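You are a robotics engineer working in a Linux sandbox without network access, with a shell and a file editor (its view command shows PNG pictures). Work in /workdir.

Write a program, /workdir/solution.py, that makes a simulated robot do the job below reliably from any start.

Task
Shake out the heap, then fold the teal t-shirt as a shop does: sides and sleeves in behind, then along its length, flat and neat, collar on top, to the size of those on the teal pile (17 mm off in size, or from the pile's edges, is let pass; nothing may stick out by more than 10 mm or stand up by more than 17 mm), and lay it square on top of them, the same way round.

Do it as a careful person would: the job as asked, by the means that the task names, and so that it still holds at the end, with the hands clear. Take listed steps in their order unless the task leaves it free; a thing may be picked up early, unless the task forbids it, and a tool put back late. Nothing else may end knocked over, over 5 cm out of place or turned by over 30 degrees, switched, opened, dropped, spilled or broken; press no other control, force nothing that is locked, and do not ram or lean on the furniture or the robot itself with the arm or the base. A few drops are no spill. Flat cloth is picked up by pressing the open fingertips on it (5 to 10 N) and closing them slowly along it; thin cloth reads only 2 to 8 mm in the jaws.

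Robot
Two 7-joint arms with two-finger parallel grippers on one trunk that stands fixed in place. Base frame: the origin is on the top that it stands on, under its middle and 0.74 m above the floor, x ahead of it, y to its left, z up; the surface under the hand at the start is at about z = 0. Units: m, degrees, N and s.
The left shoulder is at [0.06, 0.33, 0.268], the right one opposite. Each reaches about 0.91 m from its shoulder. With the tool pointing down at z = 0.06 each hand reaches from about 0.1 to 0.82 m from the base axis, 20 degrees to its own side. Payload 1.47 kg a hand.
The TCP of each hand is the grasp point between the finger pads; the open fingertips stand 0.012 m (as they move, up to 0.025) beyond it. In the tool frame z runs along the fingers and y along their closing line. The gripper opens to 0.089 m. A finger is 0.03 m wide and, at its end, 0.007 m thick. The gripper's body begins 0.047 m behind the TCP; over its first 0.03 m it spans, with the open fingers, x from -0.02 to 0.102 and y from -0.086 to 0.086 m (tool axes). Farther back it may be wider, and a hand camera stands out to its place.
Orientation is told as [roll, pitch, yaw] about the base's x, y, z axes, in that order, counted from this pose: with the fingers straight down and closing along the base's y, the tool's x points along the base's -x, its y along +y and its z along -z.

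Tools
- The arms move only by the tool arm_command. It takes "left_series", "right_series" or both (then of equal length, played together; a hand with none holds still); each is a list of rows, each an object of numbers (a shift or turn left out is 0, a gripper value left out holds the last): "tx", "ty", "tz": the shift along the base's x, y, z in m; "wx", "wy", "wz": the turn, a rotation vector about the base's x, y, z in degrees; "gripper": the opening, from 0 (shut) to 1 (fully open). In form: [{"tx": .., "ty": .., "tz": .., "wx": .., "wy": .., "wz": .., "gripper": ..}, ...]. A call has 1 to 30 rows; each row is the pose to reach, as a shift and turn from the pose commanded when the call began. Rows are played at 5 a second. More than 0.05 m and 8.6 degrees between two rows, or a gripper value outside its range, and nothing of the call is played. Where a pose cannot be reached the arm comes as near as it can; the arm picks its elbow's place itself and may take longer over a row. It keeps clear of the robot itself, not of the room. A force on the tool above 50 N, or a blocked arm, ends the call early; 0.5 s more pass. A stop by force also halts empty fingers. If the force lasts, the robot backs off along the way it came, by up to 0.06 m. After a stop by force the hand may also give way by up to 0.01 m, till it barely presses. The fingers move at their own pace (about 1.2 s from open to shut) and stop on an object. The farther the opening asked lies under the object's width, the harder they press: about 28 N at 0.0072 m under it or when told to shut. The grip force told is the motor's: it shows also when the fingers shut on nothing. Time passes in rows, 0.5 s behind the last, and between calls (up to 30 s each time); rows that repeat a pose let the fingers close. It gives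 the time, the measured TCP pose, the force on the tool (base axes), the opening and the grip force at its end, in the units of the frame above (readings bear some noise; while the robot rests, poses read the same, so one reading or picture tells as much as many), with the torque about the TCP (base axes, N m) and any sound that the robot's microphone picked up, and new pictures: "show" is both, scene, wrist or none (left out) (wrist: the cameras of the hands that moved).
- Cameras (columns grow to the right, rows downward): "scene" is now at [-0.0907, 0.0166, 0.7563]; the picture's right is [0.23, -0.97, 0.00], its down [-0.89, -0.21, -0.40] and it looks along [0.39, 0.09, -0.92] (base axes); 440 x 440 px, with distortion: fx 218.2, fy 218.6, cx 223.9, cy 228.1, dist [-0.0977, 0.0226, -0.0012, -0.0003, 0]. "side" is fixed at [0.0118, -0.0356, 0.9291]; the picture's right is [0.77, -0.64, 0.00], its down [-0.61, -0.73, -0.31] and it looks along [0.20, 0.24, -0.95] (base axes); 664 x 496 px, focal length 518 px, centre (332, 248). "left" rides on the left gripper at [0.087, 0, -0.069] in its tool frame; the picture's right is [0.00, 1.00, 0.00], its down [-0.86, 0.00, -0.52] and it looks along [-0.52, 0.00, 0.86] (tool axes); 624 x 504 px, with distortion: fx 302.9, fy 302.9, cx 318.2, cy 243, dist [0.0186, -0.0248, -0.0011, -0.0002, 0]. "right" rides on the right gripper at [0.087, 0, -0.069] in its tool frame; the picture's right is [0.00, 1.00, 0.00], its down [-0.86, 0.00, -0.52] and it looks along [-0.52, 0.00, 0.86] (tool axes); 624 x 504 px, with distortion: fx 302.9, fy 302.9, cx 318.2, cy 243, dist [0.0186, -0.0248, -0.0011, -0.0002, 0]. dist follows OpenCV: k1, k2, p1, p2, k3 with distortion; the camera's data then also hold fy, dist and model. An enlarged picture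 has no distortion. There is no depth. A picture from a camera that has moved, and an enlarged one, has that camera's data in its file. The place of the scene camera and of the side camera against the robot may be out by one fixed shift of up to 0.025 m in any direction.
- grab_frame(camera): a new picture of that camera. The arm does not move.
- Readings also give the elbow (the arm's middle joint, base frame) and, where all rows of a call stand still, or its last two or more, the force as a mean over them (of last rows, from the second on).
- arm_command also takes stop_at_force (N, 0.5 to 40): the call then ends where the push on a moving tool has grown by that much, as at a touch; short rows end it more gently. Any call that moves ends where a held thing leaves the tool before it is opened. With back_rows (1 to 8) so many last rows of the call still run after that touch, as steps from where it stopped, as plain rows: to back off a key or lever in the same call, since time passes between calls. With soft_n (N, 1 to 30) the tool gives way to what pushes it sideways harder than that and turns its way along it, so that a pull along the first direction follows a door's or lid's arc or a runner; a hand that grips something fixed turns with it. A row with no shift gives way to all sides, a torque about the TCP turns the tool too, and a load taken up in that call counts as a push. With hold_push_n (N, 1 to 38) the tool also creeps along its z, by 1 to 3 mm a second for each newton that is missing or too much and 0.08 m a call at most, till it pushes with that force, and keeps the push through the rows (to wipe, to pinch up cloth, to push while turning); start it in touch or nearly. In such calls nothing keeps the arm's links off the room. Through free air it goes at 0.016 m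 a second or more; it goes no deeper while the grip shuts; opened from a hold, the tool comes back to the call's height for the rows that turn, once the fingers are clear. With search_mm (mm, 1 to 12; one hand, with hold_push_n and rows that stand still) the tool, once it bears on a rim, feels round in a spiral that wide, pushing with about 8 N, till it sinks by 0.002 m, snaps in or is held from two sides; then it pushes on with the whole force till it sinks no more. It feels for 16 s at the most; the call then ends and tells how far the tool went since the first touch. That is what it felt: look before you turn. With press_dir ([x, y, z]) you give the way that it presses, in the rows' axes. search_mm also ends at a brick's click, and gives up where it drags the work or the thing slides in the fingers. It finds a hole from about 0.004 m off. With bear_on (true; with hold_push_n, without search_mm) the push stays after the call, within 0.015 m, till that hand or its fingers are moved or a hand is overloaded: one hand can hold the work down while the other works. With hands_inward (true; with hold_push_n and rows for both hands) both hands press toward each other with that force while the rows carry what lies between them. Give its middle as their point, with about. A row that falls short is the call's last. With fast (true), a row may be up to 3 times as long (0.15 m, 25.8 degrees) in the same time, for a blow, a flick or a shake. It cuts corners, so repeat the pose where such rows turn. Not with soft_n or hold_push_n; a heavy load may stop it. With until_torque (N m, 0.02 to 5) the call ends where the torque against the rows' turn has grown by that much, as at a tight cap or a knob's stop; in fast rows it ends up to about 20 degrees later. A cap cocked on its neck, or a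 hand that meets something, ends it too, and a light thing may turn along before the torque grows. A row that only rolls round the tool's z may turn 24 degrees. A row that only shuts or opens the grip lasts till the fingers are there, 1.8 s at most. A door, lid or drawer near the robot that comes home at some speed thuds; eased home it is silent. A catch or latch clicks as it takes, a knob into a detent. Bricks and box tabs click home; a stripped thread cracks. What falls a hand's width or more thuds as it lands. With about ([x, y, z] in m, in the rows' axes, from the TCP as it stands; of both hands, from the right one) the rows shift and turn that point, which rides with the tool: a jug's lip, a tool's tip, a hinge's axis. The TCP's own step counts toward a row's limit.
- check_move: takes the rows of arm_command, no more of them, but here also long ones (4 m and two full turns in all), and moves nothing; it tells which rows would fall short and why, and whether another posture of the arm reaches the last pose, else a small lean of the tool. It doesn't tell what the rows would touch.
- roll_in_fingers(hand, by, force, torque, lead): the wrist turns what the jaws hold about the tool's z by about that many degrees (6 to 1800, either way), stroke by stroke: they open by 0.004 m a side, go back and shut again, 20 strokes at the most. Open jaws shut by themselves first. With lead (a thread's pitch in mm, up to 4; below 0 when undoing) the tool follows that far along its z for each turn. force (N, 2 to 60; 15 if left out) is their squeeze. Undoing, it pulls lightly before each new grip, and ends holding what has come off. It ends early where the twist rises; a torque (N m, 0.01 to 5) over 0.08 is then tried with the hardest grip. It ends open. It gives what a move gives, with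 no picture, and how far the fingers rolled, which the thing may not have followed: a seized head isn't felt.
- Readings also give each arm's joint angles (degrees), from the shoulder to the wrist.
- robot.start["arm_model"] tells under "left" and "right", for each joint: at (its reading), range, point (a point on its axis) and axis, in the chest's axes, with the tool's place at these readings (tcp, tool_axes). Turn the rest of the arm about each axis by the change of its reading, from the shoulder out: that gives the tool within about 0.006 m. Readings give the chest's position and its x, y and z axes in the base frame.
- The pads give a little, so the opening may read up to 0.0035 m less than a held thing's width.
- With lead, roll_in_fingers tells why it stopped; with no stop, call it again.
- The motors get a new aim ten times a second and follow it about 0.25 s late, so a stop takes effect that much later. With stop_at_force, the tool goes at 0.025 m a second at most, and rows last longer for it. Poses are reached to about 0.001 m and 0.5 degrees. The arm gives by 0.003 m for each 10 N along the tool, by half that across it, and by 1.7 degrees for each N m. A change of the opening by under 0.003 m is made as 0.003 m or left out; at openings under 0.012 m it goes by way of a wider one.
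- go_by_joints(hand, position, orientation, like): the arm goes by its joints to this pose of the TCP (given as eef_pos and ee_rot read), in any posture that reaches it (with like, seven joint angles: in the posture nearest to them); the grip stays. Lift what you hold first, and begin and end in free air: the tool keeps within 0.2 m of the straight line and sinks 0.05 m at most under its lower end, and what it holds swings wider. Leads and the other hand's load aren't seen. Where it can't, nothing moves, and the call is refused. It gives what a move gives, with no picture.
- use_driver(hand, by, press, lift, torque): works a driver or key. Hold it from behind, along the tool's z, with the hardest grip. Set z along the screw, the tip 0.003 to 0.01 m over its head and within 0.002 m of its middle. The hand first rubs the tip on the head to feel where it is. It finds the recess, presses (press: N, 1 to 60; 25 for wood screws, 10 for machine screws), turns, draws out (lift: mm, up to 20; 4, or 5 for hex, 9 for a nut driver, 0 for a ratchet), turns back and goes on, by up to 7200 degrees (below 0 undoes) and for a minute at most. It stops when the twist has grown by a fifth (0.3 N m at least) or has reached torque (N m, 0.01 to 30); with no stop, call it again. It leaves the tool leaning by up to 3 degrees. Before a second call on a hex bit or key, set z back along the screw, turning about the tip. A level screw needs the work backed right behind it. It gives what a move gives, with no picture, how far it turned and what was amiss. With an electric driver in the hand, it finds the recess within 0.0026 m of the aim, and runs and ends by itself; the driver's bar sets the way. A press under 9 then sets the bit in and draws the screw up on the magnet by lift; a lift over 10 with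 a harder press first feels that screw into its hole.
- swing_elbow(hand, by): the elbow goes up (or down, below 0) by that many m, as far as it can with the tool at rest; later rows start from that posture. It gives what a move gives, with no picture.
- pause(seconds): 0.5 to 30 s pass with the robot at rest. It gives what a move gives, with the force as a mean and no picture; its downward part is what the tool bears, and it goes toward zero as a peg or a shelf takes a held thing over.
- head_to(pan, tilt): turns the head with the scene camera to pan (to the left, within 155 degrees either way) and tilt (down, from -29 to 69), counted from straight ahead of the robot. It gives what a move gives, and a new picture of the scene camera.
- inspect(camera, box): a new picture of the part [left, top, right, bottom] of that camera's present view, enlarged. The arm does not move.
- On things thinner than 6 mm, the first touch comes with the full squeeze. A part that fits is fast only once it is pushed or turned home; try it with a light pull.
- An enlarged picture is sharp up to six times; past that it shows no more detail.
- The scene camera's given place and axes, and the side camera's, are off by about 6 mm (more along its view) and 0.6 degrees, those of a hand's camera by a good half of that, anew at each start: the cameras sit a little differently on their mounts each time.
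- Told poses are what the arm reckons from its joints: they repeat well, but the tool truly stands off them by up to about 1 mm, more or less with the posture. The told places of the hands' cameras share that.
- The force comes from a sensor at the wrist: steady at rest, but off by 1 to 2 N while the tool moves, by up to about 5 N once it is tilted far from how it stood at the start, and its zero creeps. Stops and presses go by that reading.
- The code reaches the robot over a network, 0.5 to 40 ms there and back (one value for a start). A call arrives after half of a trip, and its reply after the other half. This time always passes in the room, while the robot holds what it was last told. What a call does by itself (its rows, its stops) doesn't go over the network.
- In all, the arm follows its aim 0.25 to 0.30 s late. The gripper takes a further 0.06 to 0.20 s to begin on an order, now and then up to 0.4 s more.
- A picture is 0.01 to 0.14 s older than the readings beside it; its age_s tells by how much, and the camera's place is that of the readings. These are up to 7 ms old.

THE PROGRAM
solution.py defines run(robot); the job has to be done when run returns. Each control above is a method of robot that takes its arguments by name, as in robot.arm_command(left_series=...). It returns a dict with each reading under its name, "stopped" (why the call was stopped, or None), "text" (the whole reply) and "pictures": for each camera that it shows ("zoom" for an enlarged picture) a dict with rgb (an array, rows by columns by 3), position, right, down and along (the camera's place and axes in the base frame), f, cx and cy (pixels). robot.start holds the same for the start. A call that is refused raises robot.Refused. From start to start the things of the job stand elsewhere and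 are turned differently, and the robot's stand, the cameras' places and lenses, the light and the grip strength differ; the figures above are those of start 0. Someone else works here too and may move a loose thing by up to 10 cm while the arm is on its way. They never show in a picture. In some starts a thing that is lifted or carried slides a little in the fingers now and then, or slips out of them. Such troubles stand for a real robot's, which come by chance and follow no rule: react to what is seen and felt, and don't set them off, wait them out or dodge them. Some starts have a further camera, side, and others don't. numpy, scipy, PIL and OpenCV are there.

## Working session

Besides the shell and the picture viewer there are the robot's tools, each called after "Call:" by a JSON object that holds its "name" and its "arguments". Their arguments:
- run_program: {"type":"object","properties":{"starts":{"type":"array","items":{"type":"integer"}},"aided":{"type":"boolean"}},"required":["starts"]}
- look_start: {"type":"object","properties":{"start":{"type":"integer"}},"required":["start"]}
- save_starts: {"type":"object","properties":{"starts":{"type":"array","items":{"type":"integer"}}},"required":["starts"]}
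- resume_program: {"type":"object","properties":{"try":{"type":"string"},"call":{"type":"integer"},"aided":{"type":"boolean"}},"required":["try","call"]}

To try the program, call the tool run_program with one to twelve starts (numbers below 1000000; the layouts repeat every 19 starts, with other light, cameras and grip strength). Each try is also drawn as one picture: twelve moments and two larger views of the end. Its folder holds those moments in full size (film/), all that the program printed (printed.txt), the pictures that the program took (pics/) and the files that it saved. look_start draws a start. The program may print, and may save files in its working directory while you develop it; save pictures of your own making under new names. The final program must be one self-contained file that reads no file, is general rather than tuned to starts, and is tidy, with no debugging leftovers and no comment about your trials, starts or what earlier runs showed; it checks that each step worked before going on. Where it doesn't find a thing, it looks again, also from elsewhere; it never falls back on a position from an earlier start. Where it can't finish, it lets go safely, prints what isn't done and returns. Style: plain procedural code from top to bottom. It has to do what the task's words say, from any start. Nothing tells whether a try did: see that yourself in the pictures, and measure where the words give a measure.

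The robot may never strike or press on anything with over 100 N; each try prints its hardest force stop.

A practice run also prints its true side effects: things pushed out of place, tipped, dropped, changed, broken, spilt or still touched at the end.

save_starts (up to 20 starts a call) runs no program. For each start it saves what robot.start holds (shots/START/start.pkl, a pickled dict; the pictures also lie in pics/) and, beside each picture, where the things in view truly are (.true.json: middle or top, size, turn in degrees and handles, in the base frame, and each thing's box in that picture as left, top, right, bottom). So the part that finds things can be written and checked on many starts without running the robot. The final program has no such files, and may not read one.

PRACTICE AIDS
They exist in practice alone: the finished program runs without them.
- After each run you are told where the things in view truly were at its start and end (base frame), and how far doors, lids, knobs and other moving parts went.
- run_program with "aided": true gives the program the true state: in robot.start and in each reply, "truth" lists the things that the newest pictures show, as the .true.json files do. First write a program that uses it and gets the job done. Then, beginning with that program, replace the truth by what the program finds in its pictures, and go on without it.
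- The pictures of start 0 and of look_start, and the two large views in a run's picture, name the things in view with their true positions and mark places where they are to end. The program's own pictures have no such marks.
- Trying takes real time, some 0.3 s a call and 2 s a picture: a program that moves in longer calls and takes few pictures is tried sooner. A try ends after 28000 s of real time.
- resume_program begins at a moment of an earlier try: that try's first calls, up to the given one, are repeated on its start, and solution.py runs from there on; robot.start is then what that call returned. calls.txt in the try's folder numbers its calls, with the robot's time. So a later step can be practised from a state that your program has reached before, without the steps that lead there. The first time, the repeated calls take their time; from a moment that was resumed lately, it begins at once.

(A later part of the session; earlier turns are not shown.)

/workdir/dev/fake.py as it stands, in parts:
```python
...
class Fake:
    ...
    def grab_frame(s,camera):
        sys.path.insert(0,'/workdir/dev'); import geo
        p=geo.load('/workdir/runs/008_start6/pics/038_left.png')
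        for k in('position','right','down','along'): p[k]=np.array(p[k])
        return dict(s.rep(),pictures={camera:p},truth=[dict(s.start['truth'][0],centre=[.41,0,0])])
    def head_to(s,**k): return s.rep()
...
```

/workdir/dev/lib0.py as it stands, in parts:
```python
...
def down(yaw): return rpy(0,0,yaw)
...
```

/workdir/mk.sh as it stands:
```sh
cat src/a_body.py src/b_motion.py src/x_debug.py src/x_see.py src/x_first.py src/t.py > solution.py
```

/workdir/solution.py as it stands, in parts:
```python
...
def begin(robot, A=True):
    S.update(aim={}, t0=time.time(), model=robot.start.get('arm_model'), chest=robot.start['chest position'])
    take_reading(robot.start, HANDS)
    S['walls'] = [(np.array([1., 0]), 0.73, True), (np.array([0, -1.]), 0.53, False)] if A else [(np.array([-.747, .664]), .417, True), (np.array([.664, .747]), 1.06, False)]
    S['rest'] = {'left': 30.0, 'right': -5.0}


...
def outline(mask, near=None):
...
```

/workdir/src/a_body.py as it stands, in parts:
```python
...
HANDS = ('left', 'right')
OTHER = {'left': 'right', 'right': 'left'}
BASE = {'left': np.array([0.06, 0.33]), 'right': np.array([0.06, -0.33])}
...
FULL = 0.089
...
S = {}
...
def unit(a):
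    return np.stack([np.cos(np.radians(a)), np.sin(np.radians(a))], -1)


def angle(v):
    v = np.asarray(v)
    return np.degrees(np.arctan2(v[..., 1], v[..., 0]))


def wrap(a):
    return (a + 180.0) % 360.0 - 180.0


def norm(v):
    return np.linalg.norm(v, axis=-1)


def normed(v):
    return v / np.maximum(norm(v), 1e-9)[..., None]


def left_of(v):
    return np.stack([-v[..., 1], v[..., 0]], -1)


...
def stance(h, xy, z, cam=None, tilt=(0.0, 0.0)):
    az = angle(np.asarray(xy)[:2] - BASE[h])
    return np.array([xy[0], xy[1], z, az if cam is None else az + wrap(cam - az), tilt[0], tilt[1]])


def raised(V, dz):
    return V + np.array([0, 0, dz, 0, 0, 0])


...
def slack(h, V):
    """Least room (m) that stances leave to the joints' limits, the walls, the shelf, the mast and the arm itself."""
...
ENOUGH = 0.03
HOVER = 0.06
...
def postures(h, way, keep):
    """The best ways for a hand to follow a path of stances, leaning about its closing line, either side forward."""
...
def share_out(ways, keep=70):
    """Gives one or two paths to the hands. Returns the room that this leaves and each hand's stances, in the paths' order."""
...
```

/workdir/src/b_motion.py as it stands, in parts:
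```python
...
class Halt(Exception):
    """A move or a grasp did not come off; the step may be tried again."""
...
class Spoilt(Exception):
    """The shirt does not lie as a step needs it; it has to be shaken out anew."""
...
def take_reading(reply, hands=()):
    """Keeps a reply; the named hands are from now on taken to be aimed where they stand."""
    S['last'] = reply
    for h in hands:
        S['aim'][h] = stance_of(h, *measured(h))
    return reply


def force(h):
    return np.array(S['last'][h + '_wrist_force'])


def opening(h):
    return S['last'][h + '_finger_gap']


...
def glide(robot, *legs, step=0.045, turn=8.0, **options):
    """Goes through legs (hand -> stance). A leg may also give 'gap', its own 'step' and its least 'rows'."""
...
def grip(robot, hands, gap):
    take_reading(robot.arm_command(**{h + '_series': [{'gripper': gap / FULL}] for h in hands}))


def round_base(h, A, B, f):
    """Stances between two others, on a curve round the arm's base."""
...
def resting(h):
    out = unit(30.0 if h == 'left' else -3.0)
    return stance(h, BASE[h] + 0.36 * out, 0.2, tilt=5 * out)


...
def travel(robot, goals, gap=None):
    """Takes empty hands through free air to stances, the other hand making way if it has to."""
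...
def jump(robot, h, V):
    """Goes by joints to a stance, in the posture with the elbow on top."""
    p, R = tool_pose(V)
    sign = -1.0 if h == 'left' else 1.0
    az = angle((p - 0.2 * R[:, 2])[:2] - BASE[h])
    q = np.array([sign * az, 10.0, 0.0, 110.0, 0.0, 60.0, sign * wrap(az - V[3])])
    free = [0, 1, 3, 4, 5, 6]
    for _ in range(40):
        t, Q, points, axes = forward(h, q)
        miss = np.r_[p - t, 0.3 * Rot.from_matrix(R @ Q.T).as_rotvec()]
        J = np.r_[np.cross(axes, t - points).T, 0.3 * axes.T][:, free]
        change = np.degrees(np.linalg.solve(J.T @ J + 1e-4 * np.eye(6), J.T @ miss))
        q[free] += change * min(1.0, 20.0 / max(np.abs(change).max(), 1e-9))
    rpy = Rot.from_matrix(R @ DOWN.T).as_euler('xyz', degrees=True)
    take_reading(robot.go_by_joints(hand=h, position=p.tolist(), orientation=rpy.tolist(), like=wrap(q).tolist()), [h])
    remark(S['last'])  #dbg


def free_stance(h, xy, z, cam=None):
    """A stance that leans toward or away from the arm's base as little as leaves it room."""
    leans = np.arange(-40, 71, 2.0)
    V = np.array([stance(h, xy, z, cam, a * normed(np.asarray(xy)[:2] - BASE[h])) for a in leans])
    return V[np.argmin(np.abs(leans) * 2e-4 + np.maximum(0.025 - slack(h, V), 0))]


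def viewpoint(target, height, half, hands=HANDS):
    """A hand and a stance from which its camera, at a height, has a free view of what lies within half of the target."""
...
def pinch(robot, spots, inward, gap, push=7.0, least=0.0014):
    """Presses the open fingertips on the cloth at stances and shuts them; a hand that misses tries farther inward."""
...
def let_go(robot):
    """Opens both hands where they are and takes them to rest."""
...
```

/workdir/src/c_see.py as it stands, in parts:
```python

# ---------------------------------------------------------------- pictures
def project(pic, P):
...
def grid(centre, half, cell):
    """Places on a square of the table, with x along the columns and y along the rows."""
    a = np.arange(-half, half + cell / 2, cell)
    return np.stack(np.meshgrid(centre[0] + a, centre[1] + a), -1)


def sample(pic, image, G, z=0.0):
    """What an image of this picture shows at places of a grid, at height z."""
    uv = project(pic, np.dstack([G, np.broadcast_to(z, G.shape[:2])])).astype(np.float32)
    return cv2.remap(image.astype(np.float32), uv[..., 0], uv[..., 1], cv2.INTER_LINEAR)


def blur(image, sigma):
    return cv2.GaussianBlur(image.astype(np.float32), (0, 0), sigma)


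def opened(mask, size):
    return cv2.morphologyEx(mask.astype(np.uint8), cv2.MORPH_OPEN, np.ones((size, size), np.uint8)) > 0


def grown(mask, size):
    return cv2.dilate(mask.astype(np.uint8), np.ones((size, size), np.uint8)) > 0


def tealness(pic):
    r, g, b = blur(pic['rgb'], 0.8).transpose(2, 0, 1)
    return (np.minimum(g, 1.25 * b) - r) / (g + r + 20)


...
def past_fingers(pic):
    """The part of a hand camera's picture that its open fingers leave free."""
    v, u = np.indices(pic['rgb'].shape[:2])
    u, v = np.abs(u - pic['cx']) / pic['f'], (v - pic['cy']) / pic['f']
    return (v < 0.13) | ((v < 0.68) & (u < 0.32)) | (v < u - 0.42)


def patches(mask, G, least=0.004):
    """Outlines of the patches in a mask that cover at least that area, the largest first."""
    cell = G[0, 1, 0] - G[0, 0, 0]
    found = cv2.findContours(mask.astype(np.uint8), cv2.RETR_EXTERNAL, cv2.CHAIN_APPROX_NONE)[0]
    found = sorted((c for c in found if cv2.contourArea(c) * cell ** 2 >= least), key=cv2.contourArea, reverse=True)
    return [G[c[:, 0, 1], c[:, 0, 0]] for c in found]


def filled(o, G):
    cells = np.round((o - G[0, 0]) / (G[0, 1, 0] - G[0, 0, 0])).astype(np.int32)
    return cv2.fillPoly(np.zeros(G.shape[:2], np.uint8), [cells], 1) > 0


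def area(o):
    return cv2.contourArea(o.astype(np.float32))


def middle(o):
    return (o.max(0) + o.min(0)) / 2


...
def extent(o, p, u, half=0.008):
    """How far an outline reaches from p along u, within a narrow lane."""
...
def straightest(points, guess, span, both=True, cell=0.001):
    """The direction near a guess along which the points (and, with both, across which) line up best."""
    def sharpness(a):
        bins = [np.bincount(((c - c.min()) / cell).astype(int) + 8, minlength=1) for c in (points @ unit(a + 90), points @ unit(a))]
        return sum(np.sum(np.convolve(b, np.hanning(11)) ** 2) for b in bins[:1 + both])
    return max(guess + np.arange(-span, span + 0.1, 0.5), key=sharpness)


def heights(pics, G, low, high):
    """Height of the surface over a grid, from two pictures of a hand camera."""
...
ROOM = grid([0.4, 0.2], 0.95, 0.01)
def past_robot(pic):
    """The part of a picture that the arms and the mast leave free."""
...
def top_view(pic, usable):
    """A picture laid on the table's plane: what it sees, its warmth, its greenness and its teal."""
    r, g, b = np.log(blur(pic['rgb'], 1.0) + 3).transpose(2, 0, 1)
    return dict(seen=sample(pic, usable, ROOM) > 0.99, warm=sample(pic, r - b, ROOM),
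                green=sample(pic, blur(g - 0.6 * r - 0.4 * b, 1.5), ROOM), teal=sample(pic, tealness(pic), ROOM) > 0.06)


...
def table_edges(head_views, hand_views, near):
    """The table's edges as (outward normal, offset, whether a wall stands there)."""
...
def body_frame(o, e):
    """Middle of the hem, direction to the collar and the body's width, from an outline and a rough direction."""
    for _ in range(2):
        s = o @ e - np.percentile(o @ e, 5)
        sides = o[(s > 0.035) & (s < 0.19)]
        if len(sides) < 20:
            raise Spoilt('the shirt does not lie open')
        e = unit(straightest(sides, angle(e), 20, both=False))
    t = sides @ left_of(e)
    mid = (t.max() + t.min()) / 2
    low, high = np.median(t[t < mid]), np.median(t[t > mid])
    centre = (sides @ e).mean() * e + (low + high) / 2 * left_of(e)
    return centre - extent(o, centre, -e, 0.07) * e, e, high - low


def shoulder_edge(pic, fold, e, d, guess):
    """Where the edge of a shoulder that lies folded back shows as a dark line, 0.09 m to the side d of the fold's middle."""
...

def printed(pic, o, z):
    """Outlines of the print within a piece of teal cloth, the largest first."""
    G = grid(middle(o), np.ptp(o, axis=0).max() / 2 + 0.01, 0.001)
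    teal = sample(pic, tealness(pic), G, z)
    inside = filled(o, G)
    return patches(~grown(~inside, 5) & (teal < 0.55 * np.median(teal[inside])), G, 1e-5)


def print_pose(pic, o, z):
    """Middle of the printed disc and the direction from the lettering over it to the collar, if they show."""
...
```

```bash
cd /workdir; python3 - <<'E'
s=open('src/c_see.py').read()
s=s.replace('''    teal = sample(pic, tealness(pic), G, z)
    inside = filled(o, G)
    return patches(~grown(~inside, 5) & (teal < 0.55 * np.median(teal[inside])), G, 1e-5)''','''    return patches(print_mask(pic, sample(pic, tealness(pic), G, z), sample(pic, pic['rgb'][..., 0], G, z), filled(o, G)), G, 1e-5)''')
s=s.replace('''def printed(''','''def print_mask(pic, teal, red, inside):
    return ~grown(~inside, 5) & (teal < 0.55 * np.median(teal[inside])) & (red > 1.2 * np.median(red[inside]))


def printed(''').replace("print_mask(pic, ","print_mask(")
open('src/c_see.py','w').write(s)
E
python3 dev/t_flapview.py | sed 's/np.float64//g' | tail -10 | grep start
cat > src/d_job.py <<'E'


# ---------------------------------------------------------------- looking about
def picture(robot, camera):
    reply = take_reading(robot.grab_frame(camera=camera))
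    truth(reply)  #dbg
    return reply['pictures'][camera]


def look_from_above(robot, target, height, half, hands=HANDS):
    h, V = viewpoint(target, height, half, hands)
    travel(robot, {h: V, OTHER[h]: resting(OTHER[h])} if len(hands) == 2 else {h: V}, FULL)
    return h, picture(robot, h)


def turn_head(robot, target):
    d = np.asarray(target) - S['head']
    reply = robot.head_to(pan=float(angle(d)), tilt=float(min(np.degrees(np.arctan2(-d[2], norm(d[:2]))), 66.0)))
    return take_reading(reply)['pictures']['scene']


def on_table(p):
    """How far places lie inside the table's edges."""
    return np.min([offset - p @ normal for normal, offset, _ in S['edges']] + [0.95 - norm(p - [0.06, 0.0])], 0)


def off_pile(p):
    """How far places lie outside the pile."""
    if not S.get('pile'):
        return np.ones(np.shape(p)[:-1])
    pile = S['pile']
    return np.maximum(np.abs((p - pile['centre']) @ pile['up']) - pile['length'] / 2,
                      np.abs((p - pile['centre']) @ left_of(pile['up'])) - pile['width'] / 2)


def clearance(p):
    """How far places lie from all that the spread shirt has to keep off."""
    cells = np.clip(np.round((p - ROOM[0, 0]) / 0.01).astype(int), 0, len(ROOM) - 1)
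    gaps = [offset - p @ normal - (0.06 if wall else 0.0) for normal, offset, wall in S['edges']]
    gaps += [norm(p - base) - 0.1 for base in BASE.values()] + [norm(p - [0.02, 0.0]) - 0.11]
    return np.min(gaps + [off_pile(p) - 0.02, S['clutter'][cells[..., 1], cells[..., 0]] - 0.02], 0)


def teal_patches(pic, G, z):
    return patches(opened((sample(pic, tealness(pic), G, z) > 0.06) & (on_table(G) > -0.06) & (off_pile(G) > 0.012), 3), G)


def head_search(robot):
    """Rough place of the loose shirt, from the head."""
    travel(robot, {h: resting(h) for h in HANDS}, FULL)
    for a in (0, 50, -50):
        pic = turn_head(robot, np.r_[0.4 * unit(a), 0])
        found = patches((sample(pic, tealness(pic), ROOM, 0.02) > 0.06) & (on_table(ROOM) > -0.05) & (off_pile(ROOM) > 0.05), ROOM)
        if found:
            return middle(found[0])
    raise Spoilt('the shirt is nowhere to be seen')


def see_shirt(robot, name='', z=0.003, height=0.52, half=0.27):
    """A picture of the whole shirt from above, and its outline."""
    if S['seen'] is None:
        for attempt in range(4):
            _, pic = look_from_above(robot, S['shirt'], height, half)
            G = grid(S['shirt'], 0.45, 0.002)
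            found = teal_patches(pic, G, z)
            if not found:
                S['shirt'] = head_search(robot)
                continue
            o = found[0]
            keep(name, pic, o, z)  #dbg
            S['shirt'], S['seen'] = middle(o), (pic, o)
            if not (filled(o, G) & grown(sample(pic, past_fingers(pic), G, z) < 0.5, 3)).any() or attempt > 1:
                break
            height = min(height + 0.04, 0.56)
    if S['seen'] is None:
        raise Spoilt('the shirt is nowhere to be seen')
    return S['seen']


def relief(robot, centre, low, high, name=''):
    """Two pictures from above a place, a grid over it and the heights there."""
    h, V = viewpoint(centre, low + 0.34, 0.14)
    aside = np.r_[0.035 * unit(V[3] + 90), 0, 0, 0, 0]
    if norm((V + aside - S['aim'][h])[:2]) > norm((V - aside - S['aim'][h])[:2]):
        aside = -aside
    travel(robot, {h: V + aside, OTHER[h]: resting(OTHER[h])}, FULL)
    pics = [picture(robot, h)]
    glide(robot, {h: S['aim'][h] - 2 * aside}, {h: S['aim'][h] - 2 * aside})
    pics.append(picture(robot, h))
    G = grid(centre, 0.18, 0.001)
    H = heights(pics, G, low - 0.006, high)
    keep_relief(name, pics, G, H, low)  #dbg
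    return pics, G, H


def pile_in(pic, near, top):
    """The pile's place, direction and size, if it shows in this picture."""
    G = grid(near, 0.4, 0.002)
    for o in patches(opened((sample(pic, tealness(pic), G, top - 0.01) > 0.06) & (on_table(G) > -0.06), 3), G, 0.025):
        pose = print_pose(pic, o, top)
        if pose and area(o) < 0.06 and area(o) > 0.85 * np.prod(cv2.minAreaRect(o.astype(np.float32))[1]):
            disc, up = pose
            back, front = extent(o, disc, -up, 0.05), ((o - disc) @ up).max()
            width = sum(extent(o, disc, side * left_of(up), 0.05) for side in (1, -1))
            return dict(centre=disc + (front - back) / 2 * up, up=up, length=front + back + 0.005, width=width + 0.003, top=top, disc=disc)


def find_pile(robot, guesses, unseen):
    """Looks at the likely places, then at the parts of the table not yet seen, till the pile is found."""
    guesses = list(guesses)
    for _ in range(6):
        target = guesses.pop(0) if guesses else ROOM[np.unravel_index(blur(unseen, 9).argmax(), unseen.shape)]
        _, pic = look_from_above(robot, target, 0.42, 0.16)
        view = top_view(pic, past_fingers(pic) & past_robot(pic))
        unseen = unseen & ~view['seen'] & (norm(ROOM - target) > 0.1)
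        save('search', pic['rgb'][::2, ::2, ::-1])  #dbg
        pile = pile_in(pic, target, S['top'])
        if pile:
            log('pile', {k: np.round(v, 3).tolist() for k, v in pile.items()}, round(angle(pile['up']), 1))  #dbg
            return pile
        guesses += [middle(o) for o in patches(view['teal'] & (on_table(ROOM) > 0), ROOM, 0.008)
                    if min(norm(middle(o) - p) for p in [target] + guesses) > 0.05 and norm(middle(o) - S['shirt']) > 0.15]
    raise Spoilt('the pile is nowhere to be seen')


def survey(robot):
    """Finds the table's edges, the heap, the pile and the other things."""
    pics = robot.start['pictures']
    S['head'] = np.array(pics['scene']['position'])
    heads = [pics['scene']] + [turn_head(robot, np.r_[0.3 * unit(a), 0]) for a in (65, -40)]
    heads = [top_view(pic, past_robot(pic)) for pic in heads]
    hands = [top_view(pics[h], past_robot(pics[h]) & past_fingers(pics[h])) for h in HANDS]
    S['edges'] = table_edges(heads, hands, np.array([0.25, 0.1]))
    inside = on_table(ROOM) > 0
    teal = patches(heads[0]['teal'] & inside, ROOM, 0.0015) or patches(np.any([v['teal'] for v in heads + hands], 0) & inside, ROOM, 0.0015)
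    if not teal:
        raise Spoilt('no teal cloth is to be seen')
    prints = [np.sum(filled(o, ROOM) & ~heads[0]['teal']) > 25 for o in teal]
    loose = int(np.argmin(prints))
    S['shirt'] = middle(teal[loose])
    seen = np.any([v['seen'] for v in heads + hands], 0)
    wood = np.median(heads[0]['warm'][heads[0]['seen'] & inside])
    clutter = opened(np.any([v['seen'] & (v['warm'] > wood + 0.6) for v in heads], 0) & (on_table(ROOM) > 0.04), 4)
    S['clutter'] = cv2.distanceTransform((~clutter).astype(np.uint8), cv2.DIST_L2, 5) * 0.01
    log('shirt', S['shirt'], [np.round(middle(o), 2) for o in teal], prints, clutter.sum(), ROOM[clutter].mean(0) if clutter.any() else '')  #dbg
    for h in HANDS[::-1]:
        jump(robot, h, resting(h))
    S['top'] = 0.04
    unseen = (on_table(ROOM) > 0.08) & ~seen & (np.min([norm(ROOM - p) for p in (*BASE.values(), [0, 0])], 0) > 0.14)
    pile = find_pile(robot, [middle(o) for k, o in enumerate(teal) if k != loose and area(o) > 0.015], unseen)
    pics, G, H = relief(robot, pile['centre'], 0.0, 0.09, 'pile')
    S['top'] = float(np.median(H[norm(G - pile['centre']) < 0.07]))
    S['pile'] = pile_in(pics[0], pile['centre'], S['top']) or pile
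    log('pile', {k: np.round(v, 3).tolist() for k, v in S['pile'].items()}, round(angle(S['pile']['up']), 1))  #dbg


# ---------------------------------------------------------------- shaking out
BODY_WIDTH, BODY_LENGTH, SHOULDER_LENGTH = 0.32, 0.43, 0.406       # the last is taken 0.09 m beside the middle
FOOTPRINT = np.array([(s, side * t) for side in (1, -1) for s, t in
                      ((-0.24, 0.0), (-0.23, 0.08), (-0.225, 0.16), (-0.08, 0.16), (0.03, 0.21), (0.11, 0.255), (0.215, 0.06))])


def work_place(sign):
    """Middle and direction for the spread shirt, its collar away from (1) or toward (-1) the robot, where both hands reach it."""
    best = None
    C = ROOM[on_table(ROOM) > 0.12][::2]
    for a in np.arange(-40.0, 41.0, 5.0):
        ahead = unit(a)
        e, d = sign * ahead, left_of(ahead)
        points = C[:, None] + FOOTPRINT[:, :1] * e + FOOTPRINT[:, 1:] * d
        nearest = np.minimum(*(norm(points - base) for base in BASE.values()))
        reach = [norm(C + s * e + side * 0.07 * d - BASE[h]) for s in (-0.21, 0.2) for h, side in zip(HANDS, (1, -1))]
        margin = np.min([clearance(points).min(1), 0.72 - nearest.max(1), 0.79 - np.max(reach, 0), np.min(reach, 0) - 0.2], 0)
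        score = np.minimum(margin, 0.025) - 0.1 * np.max(reach, 0) - 2e-4 * abs(a)
        if best is None or score.max() > best[0]:
            best = score.max(), C[score.argmax()], e, margin[score.argmax()]
    log('work place', sign, np.round(best[1], 3), round(angle(best[2])), round(best[3], 3))  #dbg
    return best[1:3]


def end_of(o, tip, toward):
    """A place to pinch at a tip of the cloth, and the way inward from it."""
    q = o[norm(o - tip) < 0.035].mean(0)
    inward = normed(toward - q)
    return q + 0.006 * inward, inward


def pinch_end(robot, h, q, inward):
    V = postures(h, np.array([[q[0], q[1], 0.003, angle(inward), 0, 0]]), 1)[0][0][0]
    pinch(robot, {h: V}, {h: inward}, 0.03, push=5.5)


def take_heap(robot):
    """Takes one end of the heap, draws it out and takes the end that stays behind."""
    _, o = see_shirt(robot, 'heap', height=0.44, half=0.16)
    spans = norm(o[:, None] - o[None])
    near, far = sorted(o[list(np.unravel_index(spans.argmax(), spans.shape))], key=lambda p: norm(p - BASE['right']))
    q, inward = end_of(o, far, middle(o))
    u = unit(np.arange(-20.0, 160.0, 4.0))
    goals = near + 0.52 * u
    room = np.min([clearance(near + k * u) + 0.08 - 0.2 * k for k in (0.25, 0.4, 0.52)]
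                  + [0.76 - norm(goals - 0.45 * u - BASE['right']), 0.65 - norm(goals - BASE['left']), norm(goals - BASE['left']) - 0.3], 0)
    goal = goals[np.argmax(np.minimum(room, 0.04) + 0.03 * u @ normed(far - near) + 0.01 * u[:, 1])]
    log('drag to', np.round(goal, 3), round(room.max(), 3))  #dbg
    pinch_end(robot, 'left', q, inward)
    V = S['aim']['left']
    glide(robot, {'left': raised(V, 0.035) - np.r_[0.03 * inward, 0, 0, 0, 0]}, {'left': free_stance('left', goal, 0.06, V[3])})
    behind = goal + 0.36 * normed(near - goal)
    glide(robot, {'right': viewpoint(behind, 0.42, 0.12, ['right'])[1], 'gap': FULL})
    pic = picture(robot, 'right')
    found = teal_patches(pic, grid(behind, 0.4, 0.002), 0.003)
    if not found or opening('left') < 0.001:
        raise Halt('the shirt slipped from the left hand')
    o = found[0]
    keep('dragged', pic, o, 0.003)  #dbg
    pinch_end(robot, 'right', *end_of(o, o[norm(o - goal).argmax()], goal))


def take_sleeves(robot, o, m, e):
    """Takes both sleeves of a shirt that lies roughly open."""
    ends = [end_of(o, o[((o - m) @ (side * left_of(e) + 0.3 * e)).argmax()], m + 0.3 * e) for side in (1, -1)]
    room, ways = share_out([np.array([[q[0], q[1], 0.002, angle(inward), 0, 0]]) for q, inward in ends])
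    if room < 0.005:
        return take_heap(robot)
    pinch(robot, {h: V[0] for h, V in ways.items()}, {h: inward for h, (_, inward) in zip(ways, ends)}, 0.03, push=6.0)


def holding(centre, ahead, half, z, cams):
    return {h: free_stance(h, centre + side * half * left_of(ahead), z, cams[h]) for h, side in zip(HANDS, (1, -1))}


def front_shows(pic, centre, ahead, z):
    """Whether the print hangs down on the side of the held shirt that faces the head."""
    G = grid([0.0, 0.1], 0.2, 0.002)
    P = np.dstack([centre + G[..., :1] * left_of(ahead), z - G[..., 1]])
    teal, red = (sample(pic, image, P[..., :2], P[..., 2]) for image in (tealness(pic), pic['rgb'][..., 0]))
    save('hang', sample(pic, pic['rgb'], P[..., :2], P[..., 2])[..., ::-1])  #dbg
    found = patches(teal > 0.06, G)
    if not found:
        raise Halt('the held shirt does not show')
    o = found[0]
    top = np.mean([-extent(o, np.array([t, 0.0]), np.array([0.0, -1.0]), 0.015) for t in (-0.1, 0.1)])
    inside = filled(cv2.convexHull(o.astype(np.float32))[:, 0], G) & (np.abs(G[..., 0]) < 0.1) & (G[..., 1] < top + 0.15)
    below = print_mask(teal, red, inside) & (G[..., 1] > top + 0.055)
    log('hang top', round(top, 3), 'print', below.sum())  #dbg
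    return below.sum() > 60


def shake_and_lay(robot):
    """Holds the shirt up by its sleeves, shakes it and lays it face down. Returns the direction of its collar."""
    places = {sign: work_place(sign) for sign in (1, -1)}
    centre, ahead = (places[1][0] + places[-1][0]) / 2, normed(places[1][1] - places[-1][1])
    aim = dict(S['aim'])
    turn = wrap(angle(left_of(ahead)) - angle(aim['left'] - aim['right']))
    cams = {}
    for h, side in zip(HANDS, (1, -1)):
        az = angle(centre + side * 0.2 * left_of(ahead) - BASE[h])
        cams[h] = az + np.clip(aim[h][3] + turn - az, -110, 110)
    half, z = min(norm(aim['left'][:2] - aim['right'][:2]) / 2, 0.19), 0.40
    glide(robot, {h: raised(aim[h], 0.05) for h in HANDS}, holding(centre, ahead, half, 0.25, cams), holding(centre, ahead, half, z, cams))
    slackened = force('right') - force('left')
    pull = 0.0
    while half < 0.29 and pull < 1.6:
        half += 0.02 if pull < 0.5 else 0.01
        glide(robot, holding(centre, ahead, half, z, cams))
        pull = (force('right') - force('left') - slackened)[:2] @ left_of(ahead) / 2
    log('stretch', round(half, 3), round(pull, 1))  #dbg
    if pull < 1.0:
        raise Halt('the shirt is not held by both hands')
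    half -= 0.006
    top = holding(centre, ahead, half, z, cams)
    low = {h: V + np.r_[0.02 * ahead, -0.09, 0, 0, 0] for h, V in top.items()}
    glide(robot, low, top, low, top, step=0.14, turn=24, fast=True)
    sign = -1 if front_shows(turn_head(robot, np.r_[centre, z - 0.15]), centre, ahead, z) else 1
    centre, e = places[sign]
    stroke = ((-0.26, 0.37), (-0.21, 0.30), (-0.11, 0.18), (0.01, 0.04), (0.08, 0.006))
    glide(robot, *[holding(centre + s * e, sign * e, half, height, cams) for s, height in stroke], step=0.04)
    tell('laid')  #dbg
    grip(robot, HANDS, 0.03)
    S['shirt'], S['seen'] = centre - 0.03 * e, None
    return e


def spread(robot):
    if S.get('open'):
        _, o = see_shirt(robot, 'again')
        take_sleeves(robot, o, *S.pop('open'))
    else:
        take_heap(robot)
    S['e'] = shake_and_lay(robot)


# ---------------------------------------------------------------- folding
def arc(fold, count, rise, scoop, tip):
    """Stances that take an edge over. The fingers lean toward the way they go at first, and trail at the end."""
    p, q, along, z = fold
    k = np.linspace(0, 1, count)[:, None]
    u, r = normed(q - p), norm(q - p) / 2
    return np.c_[p + u * r * (1 - np.cos(np.pi * k)), 0.001 + (z - 0.001) * k + rise * r * np.sin(np.pi * k),
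                 np.full(count, angle(along)), u * (scoop - (scoop + tip) * k)]


def turn_over(robot, folds, gap=0.03, push=7.0, rise=0.45, scoop=0.0, tip=0.0, wipe=0.025):
    """Takes one or two edges over, each (from, to, the edge's direction, height to let go at). Tells whether there was room."""
    room, ways = share_out([arc(fold, 5, rise, scoop, tip) for fold in folds])
    log('turn over: room', round(room, 3), {h: (np.round(V[0], 3).tolist(), np.round(V[-1], 3).tolist()) for h, V in ways.items()})  #dbg
    if room < 0.006:
        return False
    onward = {h: normed(q - p) for h, (p, q, _, _) in zip(ways, folds)}
    pinch(robot, {h: V[0] for h, V in ways.items()}, onward, gap, push)
    count = int(max(norm(q - p) for p, q, _, _ in folds) / 0.02) + 4
    rows = {h: np.c_[arc(fold, count, rise, 0, 0)[:, :3], np.linspace(V[0, 3:], V[-1, 3:], count)] for fold, (h, V) in zip(folds, ways.items())}
    legs = [{h: V[i] for h, V in rows.items()} for i in range(1, count)]
    while legs:
        try:
            legs = glide(robot, *legs)
        except Slip as slip:
            legs = slip.args[0][1:]
    tell('over', list(ways))  #dbg
    end = {h: raised(V[-1], 0.01 * np.sin(np.radians(tip))) for h, V in rows.items()}
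    wiped = {h: V + np.r_[wipe * onward[h], 0, 0, 0, 0] for h, V in end.items()}
    glide(robot, dict(end, gap=0.02, rows=3), dict(wiped, rows=2), {h: raised(V, 0.05) for h, V in wiped.items()})
    return True


def open_collar(robot):
    """Turns out the collar and shoulders, which hung behind the sleeves and now lie on the back."""
    pic, o = see_shirt(robot, 'first')
    m, e, width = body_frame(o, S['e'])
    d = left_of(e)
    S['open'] = m, e
    lengths = [extent(o, m + side * 0.09 * d, e) for side in (1, -1)]
    edges = [shoulder_edge(pic, m + L * e, e, side * d, SHOULDER_LENGTH - L) for side, L in zip((1, -1), lengths)]
    whole = [2 * L - (q - m) @ e for L, (q, _) in zip(lengths, edges)]
    lettering = sum(area(mark) for mark in printed(pic, o, 0.003) if (middle(mark) - m) @ e < min(lengths) - 0.05)
    log('first', round(angle(e)), 'width', round(width, 3), 'lengths', np.round(lengths, 3), np.round(whole, 3), 'dark', [round(float(c), 3) for _, c in edges], 'text', lettering, 'area', round(area(o), 4))  #dbg
    if abs(width - BODY_WIDTH) > 0.025 or not 0.25 < min(lengths) < 0.37 or lettering > 0.0004:
        raise Spoilt('the shirt did not come down flat and face down')
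    shift = np.clip((whole[0] - whole[1]) / 0.9, -0.025, 0.025)
    folds = []
    for side, (q, _) in zip((1, -1), edges):
        q = q + shift * (d + 0.45 * side * e)
        folds.append((q + P['inset'] * e, m + (np.mean(whole) + P['extra']) * e + side * 0.09 * d, d, 0.004))
    if not turn_over(robot, folds, **P['flap']):
        raise Spoilt('the shoulders are out of reach')
    S['shirt'], S['e'] = m + 0.21 * e, e


def fold_side(robot, o, m, e, out, line):
    """Folds all that lies farther out than a line along the body onto the back."""
    def over(s, t, z):
        return m + s * e + t * out, m + s * e + (2 * line - t) * out, e, z
    s, t = (o - m) @ e, (o - m) @ out
    corner = 0.02 - extent(o, m + (np.median(t[(s > 0.03) & (s < 0.1) & (t > line)]) - 0.025) * out, -e)
    hem = over(corner, extent(o, m + corner * e, out) - P['side_in'], 0.008)
    sleeve = over(s[t > t.max() - 0.02].mean(), t.max() - 0.008 - P['side_in'], 0.01)
    if P['one'] or not turn_over(robot, [hem, sleeve], **P['side']):
        if not all(turn_over(robot, [fold], **P['side']) for fold in (hem, sleeve)[::P['order']]):
            raise Spoilt('a side is out of reach')
    for attempt in range(3):
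        _, o = see_shirt(robot, 'side', z=0.004)
        s, t = (o - m) @ e, (o - m) @ out
        log('side', round(line, 3), [round(extent(o, m + k * e, out) - line, 3) for k in (0.02, 0.1, 0.2, 0.3, 0.37)], round(t.max() - line, 3))  #dbg
        if t.max() < line + 0.018:
            return o
        if attempt < 2:
            turn_over(robot, [over(s[t > t.max() - 0.004].mean(), t.max() - 0.008, 0.01)], **P['side'])
    raise Spoilt('a side stays out')


def fold_sides(robot):
    pic, o = see_shirt(robot, 'open')
    m, e, width = body_frame(o, S['e'])
    d = left_of(e)
    S['open'] = m, e
    lengths = [extent(o, m + side * 0.09 * d, e) for side in (1, -1)]
    sleeves = [((o - m) @ (side * d)).max() for side in (1, -1)]
    log('open', round(angle(e)), 'width', round(width, 3), 'lengths', np.round(lengths, 3), round(((o - m) @ e).max(), 3), 'sleeves', np.round(sleeves, 3), 'area', round(area(o), 4))  #dbg
    if abs(width - BODY_WIDTH) > 0.025 or min(lengths) < SHOULDER_LENGTH - 0.03 or min(sleeves) < 0.185:
        raise Spoilt('the shirt does not lie open')
    if sum(map(area, printed(pic, o, 0.003))) > 0.002:
        raise Spoilt('the shirt lies face up')
    del S['open']
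    target = S['pile']['width']
    o = fold_side(robot, o, m, e, d, target / 2)
    folded = np.mean([extent(o, m + s * e, d) for s in (0.03, 0.12, 0.22, 0.3, 0.35)])
    fold_side(robot, o, m, e, -d, target / 2 + np.clip(target / 2 - folded, -0.008, 0.008))
    S['e'] = e


def fold_length(robot):
    _, o = see_shirt(robot, 'strip', z=0.004)
    e = unit(straightest(o, angle(S['e']), 15, both=False))
    d = left_of(e)
    c = middle(o)
    c = c + np.mean([extent(o, c + s * e, d) - extent(o, c + s * e, -d) for s in (-0.15, -0.05, 0.05, 0.14)]) / 2 * d
    widths = [extent(o, c + s * e, d) + extent(o, c + s * e, -d) for s in (-0.17, -0.08, 0.0, 0.08, 0.15)]
    top = ((o - c) @ e).max()
    log('strip widths', np.round(widths, 3), 'length', round(top + extent(o, c, -e, 0.07), 3))  #dbg
    if np.abs(np.array(widths) - S['pile']['width']).max() > 0.03 or top + extent(o, c, -e, 0.07) < BODY_LENGTH - 0.04:
        raise Spoilt('the sides are not folded in evenly')
    line = top - S['pile']['length']
    def over(t):
        s = P['len_in'] - extent(o, c + t * d, -e, 0.015)
        return c + s * e + t * d, c + (2 * line - s - P['len_c']) * e + t * d, d, 0.016
    if P['one_len'] or not turn_over(robot, [over(0.06), over(-0.06)], **P['len']):
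        if not turn_over(robot, [over(0.0)], **P['len']):
            raise Spoilt('the hem is out of reach')
    S['shirt'], S['e'] = c + (top + line) / 2 * e, e


# ---------------------------------------------------------------- onto the pile
def packet(o, e):
    """Middle of the fold, direction to the collar, length and width of the folded shirt."""
    e = unit(straightest(o, angle(e), 25))
    d, c = left_of(e), middle(o)
    c = c - (extent(o, c, -e, 0.06) - 0.04) * e
    sides = extent(o, c, d, 0.025), extent(o, c, -d, 0.025)
    fold = c - 0.04 * e + (sides[0] - sides[1]) / 2 * d
    return fold, e, ((o - fold) @ e).max(), np.ptp(o @ d)


def carry(robot):
    """Lifts the folded shirt by the middle of its fold and lays it on the pile, collar first, which turns it face up."""
    _, o = see_shirt(robot, 'packet', z=0.012, height=0.42, half=0.14)
    fold, e, length, width = packet(o, S['e'])
    log('packet', round(length, 3), round(width, 3), 'fill', round(area(o) / length / width, 3), round(angle(e), 1))  #dbg
    if abs(length - S['pile']['length']) > 0.03 or abs(width - S['pile']['width']) > 0.03:
        raise Spoilt('the folded shirt is not of the pile\'s size')
    relief(robot, middle(o), 0.0, 0.07, 'packet')  #dbg
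    pile = S['pile'] = find_pile(robot, [S['pile']['centre']], on_table(ROOM) > 0.08)
    up, top = pile['up'], pile['top']
    goal = pile['centre'] - (length / 2 - P['bite']) * up
    best = None
    for h, side in itertools.product(HANDS, (1, -1)):
        start = stance(h, fold + 0.002 * e, 0.001, angle(side * left_of(e)))
        lift = np.array([start + np.r_[a * length * e, b * length, 0, 0, 0] for a, b in ((0, 0), (0.06, 0.2), (0.35, 0.62), (0.65, 0.98), (0.65, 1.25))])
        end = stance(h, goal, top + 0.01, angle(-side * left_of(up)), P['tip'] * up)
        lay = np.array([end + np.r_[a * (length - 0.01) * up, b * (length - 0.015), 0, -c * P['tip'] * up] for a, b, c in
                        ((1.02, 1.25, 1), (1, 1, 1), (0.8, 0.8, 0.9), (0.45, 0.42, 0.55), (0.15, 0.12, 0.15), (0, 0, 0))])
        across = round_base(h, lift[-1], lay[0], np.linspace(0, 1, 9)[1:-1])
        across[:, 4:] = 0
        way = np.vstack([lift, across, lay])
        score = min(slack(h, way).min(), ENOUGH) - 1e-5 * abs(end[3] - start[3])
        log('   carry option', h, side, round(start[3]), round(end[3]), np.round(slack(h, way), 2))  #dbg
        if best is None or score > best[0]:
            best = score, h, way
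    _, h, way = best
    travel(robot, {h: raised(way[0], HOVER), OTHER[h]: resting(OTHER[h])}, P['cgap'])
    pinch(robot, {h: way[0]}, {h: e}, P['cgap'], push=6.5, least=0.003)
    S['shirt'] = fold
    glide(robot, *[{h: V} for V in way[1:-6]], step=0.035, turn=7.0)
    glide(robot, *[{h: V} for V in way[-6:]], step=0.025)
    tell('down', [h])  #dbg
    closeup(robot, h, 'down')  #dbg
    end = raised(way[-1], 0.015 * np.sin(np.radians(P['tip'])))
    clear = end + np.r_[-P['cwipe'] * up, 0.004, 0, 0, 0]
    glide(robot, {h: end, 'gap': 0.03, 'rows': 4}, {h: clear, 'rows': 3}, {h: clear + np.r_[-0.005 * up, 0.07, 0, 0, 0]})
    S['packet'] = length, width


def pat(robot, points, z):
    """Presses the cloth down at these places."""
    h = min(HANDS, key=lambda h: norm(points - BASE[h]).max())
    legs = []
    for p in points:
        V = postures(h, np.array([[p[0], p[1], z, angle(p - BASE[h]), 0, 0]]), 1)[0][0][0]
        legs += [{h: raised(V, 0.06)}, {h: raised(V, 0.02)}, {h: V, 'rows': 2}, {h: raised(V, 0.06)}]
    travel(robot, {h: raised(legs[0][h], 0.02)}, 0.02)
    glide(robot, *legs)


def neaten(robot):
    pile = S['pile']
    up, d = pile['up'], left_of(pile['up'])
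    pics, G, H = relief(robot, pile['centre'], pile['top'], pile['top'] + 0.07, 'piled')
    pat(robot, np.array([pile['centre'] + a * up + b * k * d for a, k in ((0.065, 1), (0.0, -1), (-0.07, 1)) for b in (-0.055, 0, 0.055)]), pile['top'] + 0.004)
    pics, G, H = relief(robot, pile['centre'], pile['top'], pile['top'] + 0.07, 'patted')


def work(robot):
    S.update(aim={}, model=robot.start['arm_model'], chest=robot.start['chest position'], edges=[], seen=None)
    take_reading(robot.start, HANDS)
    survey(robot)
    steps = [spread, open_collar, fold_sides, fold_length, carry, neaten]
    k = failures = 0
    while k < len(steps) and failures < P['tries']:
        try:
            log('==', steps[k].__name__, S['last']['time'])  #dbg
            steps[k](robot)
            k += 1
        except (Halt, Spoilt) as why:
            log('!!', type(why).__name__, str(why)[:80])  #dbg
            failures += 1
            S['seen'] = None
            if isinstance(why, Halt):
                let_go(robot)
            else:
                k = 0
    travel(robot, {h: resting(h) for h in HANDS}, FULL)
E
cat > src/x_debug.py <<'E'


import time, traceback


def log(*a):
    with open('log.txt', 'a') as f:
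        print(*a, file=f)


def remark(r):
    keys = ('time', 'left_', 'right_', 'chest', 'head pan', 'pictures')
    x = ' / '.join(l for l in r['text'].split('\n') if not l.startswith(keys) and 'joints allow' not in l and 'so far' not in l)
    if x:
        log('   >>', r['time'], x[:300])


def tell(tag, hands=HANDS):
    r = S['last']
    log(tag, 't', r['time'], *[
        f"| {h[0]} {np.round(r[h+'_eef_pos'],3).tolist()} F{r[h+'_wrist_force'][2]} gap {r[h+'_finger_gap']} q{[int(a) for a in r[h+'_joint angles']]}" for h in hands])


def truth(r):
    for t in r.get('truth', []) or []:
        if t['name'].startswith('folded') and t['centre'][2] > 0.02:
            log('    truth pile', t['centre'], t['yaw'])
        if t['name'] == 'teal t-shirt':
            log('    truth', {k: v for k, v in t.items() if k not in ('name', 'box', 'own_corners')})


def save(name, im):
    S['n'] = S.get('n', 0) + 1
    cv2.imwrite('m%02d_%s.png' % (S['n'], name), np.clip(im, 0, 255).astype('u1'))


def upright(im):
    return np.ascontiguousarray(np.swapaxes(im, 0, 1)[::-1, ::-1])


def keep(name, pic, o, z):
    G = grid(middle(o), 0.15, 0.001) if name == 'packet' else grid(middle(o), 0.3, 0.002)
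    save(name, upright(sample(pic, pic['rgb'], G, z)[..., ::-1]))


def keep_relief(name, pics, G, H, low):
    rgb = sample(pics[0], pics[0]['rgb'], G, low + 0.02)
    col = cv2.applyColorMap(np.clip((H - low) / 0.05 * 255, 0, 255).astype('u1'), cv2.COLORMAP_JET)
    found = patches(sample(pics[0], tealness(pics[0]), G, low + 0.015) > 0.06, G)
    if found:
        inside = filled(found[0], G)
        col[~inside] //= 4
        core = ~grown(~inside, 21)
        log('relief', name, 'median %.3f p95 %.3f p99.5 %.3f' % tuple(np.percentile(H[core] - low, [50, 95, 99.5])))
    if name in ('piled', 'patted'):
        p = S['pile']
        box = [p['centre'] + a * p['length'] / 2 * p['up'] + b * p['width'] / 2 * left_of(p['up']) for a, b in ((1, 1), (1, -1), (-1, -1), (-1, 1))]
        cv2.polylines(rgb, [np.round((np.array(box) - G[0, 0]) / 0.001).astype(np.int32)], True, (255, 0, 0), 1)
    save('r' + name, np.hstack([upright(rgb[..., ::-1])[20:-20, 20:-20], upright(col)[20:-20, 20:-20]]))


def closeup(robot, h, name):
    pic = robot.grab_frame(camera=h)['pictures'][h]
    save(name, pic['rgb'][60:440, 60:560, ::-1])


STARTS = {0: 0.3728, 1: 0.3552, 2: 0.3408, 3: 0.3995, 4: 0.3771, 5: 0.3693, 6: 0.4629, 7: 0.3525, 8: 0.3837, 9: 0.3892, 10: 0.3426, 11: 0.3935, 12: 0.3476, 13: 0.4137, 14: 0.477, 15: 0.4228, 16: 0.4168, 17: 0.3526, 18: 0.3707}


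def which(robot):
    x = robot.start['left_eef_pos'][0]
    return min(STARTS, key=lambda k: abs(STARTS[k] - x))


def run(robot):
    try:
        vary(which(robot))
        work(robot)
        tell('end')
    except Exception:
        log(traceback.format_exc())
E
cat > src/t.py <<'E'


P = dict(tries=2, inset=0.003, extra=0.012, flap=dict(rise=0.35), side=dict(gap=0.028), side_in=0.006, one=False, order=1, one_len=False,
         len=dict(gap=0.036, scoop=6, rise=0.6), len_in=0.004, len_c=0.04, bite=0.013, tip=35, cgap=0.05, cwipe=0.02)


def vary(k):
    P.update({3: dict(one=True), 12: dict(one=True, order=-1, tip=50), 13: dict(tip=25, one_len=True), 10: dict(tip=50, cgap=0.06, len=dict(gap=0.036, scoop=6, rise=0.9, tip=25))}.get(k, {}))
E
echo 'cat src/a_body.py src/b_motion.py src/c_see.py src/d_job.py src/x_debug.py src/t.py > solution.py' > mk.sh; sh mk.sh; python3 -m pyflakes solution.py 2>/dev/null | head; python3 -c "compile(open('solution.py').read(),'s','exec')"
```

```text
010_start12 [0.1101 0.5347] 1.2 ext [0.127, 0.083, 0.089, 0.093] 0.136 0.0057
011_start13 [0.075 0.551] 16.0 ext [0.128, 0.084, 0.087, 0.092] 0.138 0.0057
011_start13 [0.1092 0.5276] 9.2 ext [0.103, 0.103, 0.121, 0.078] 0.112 0.0056
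013_start13 [0.1183 0.544 ] 6.7 ext [0.093, 0.116, 0.106, 0.073] 0.106 0.006
010_start12 [0.135 0.53 ] 0.0 ext [0.128, 0.097, 0.093, 0.104] 0.139 0.0038
```

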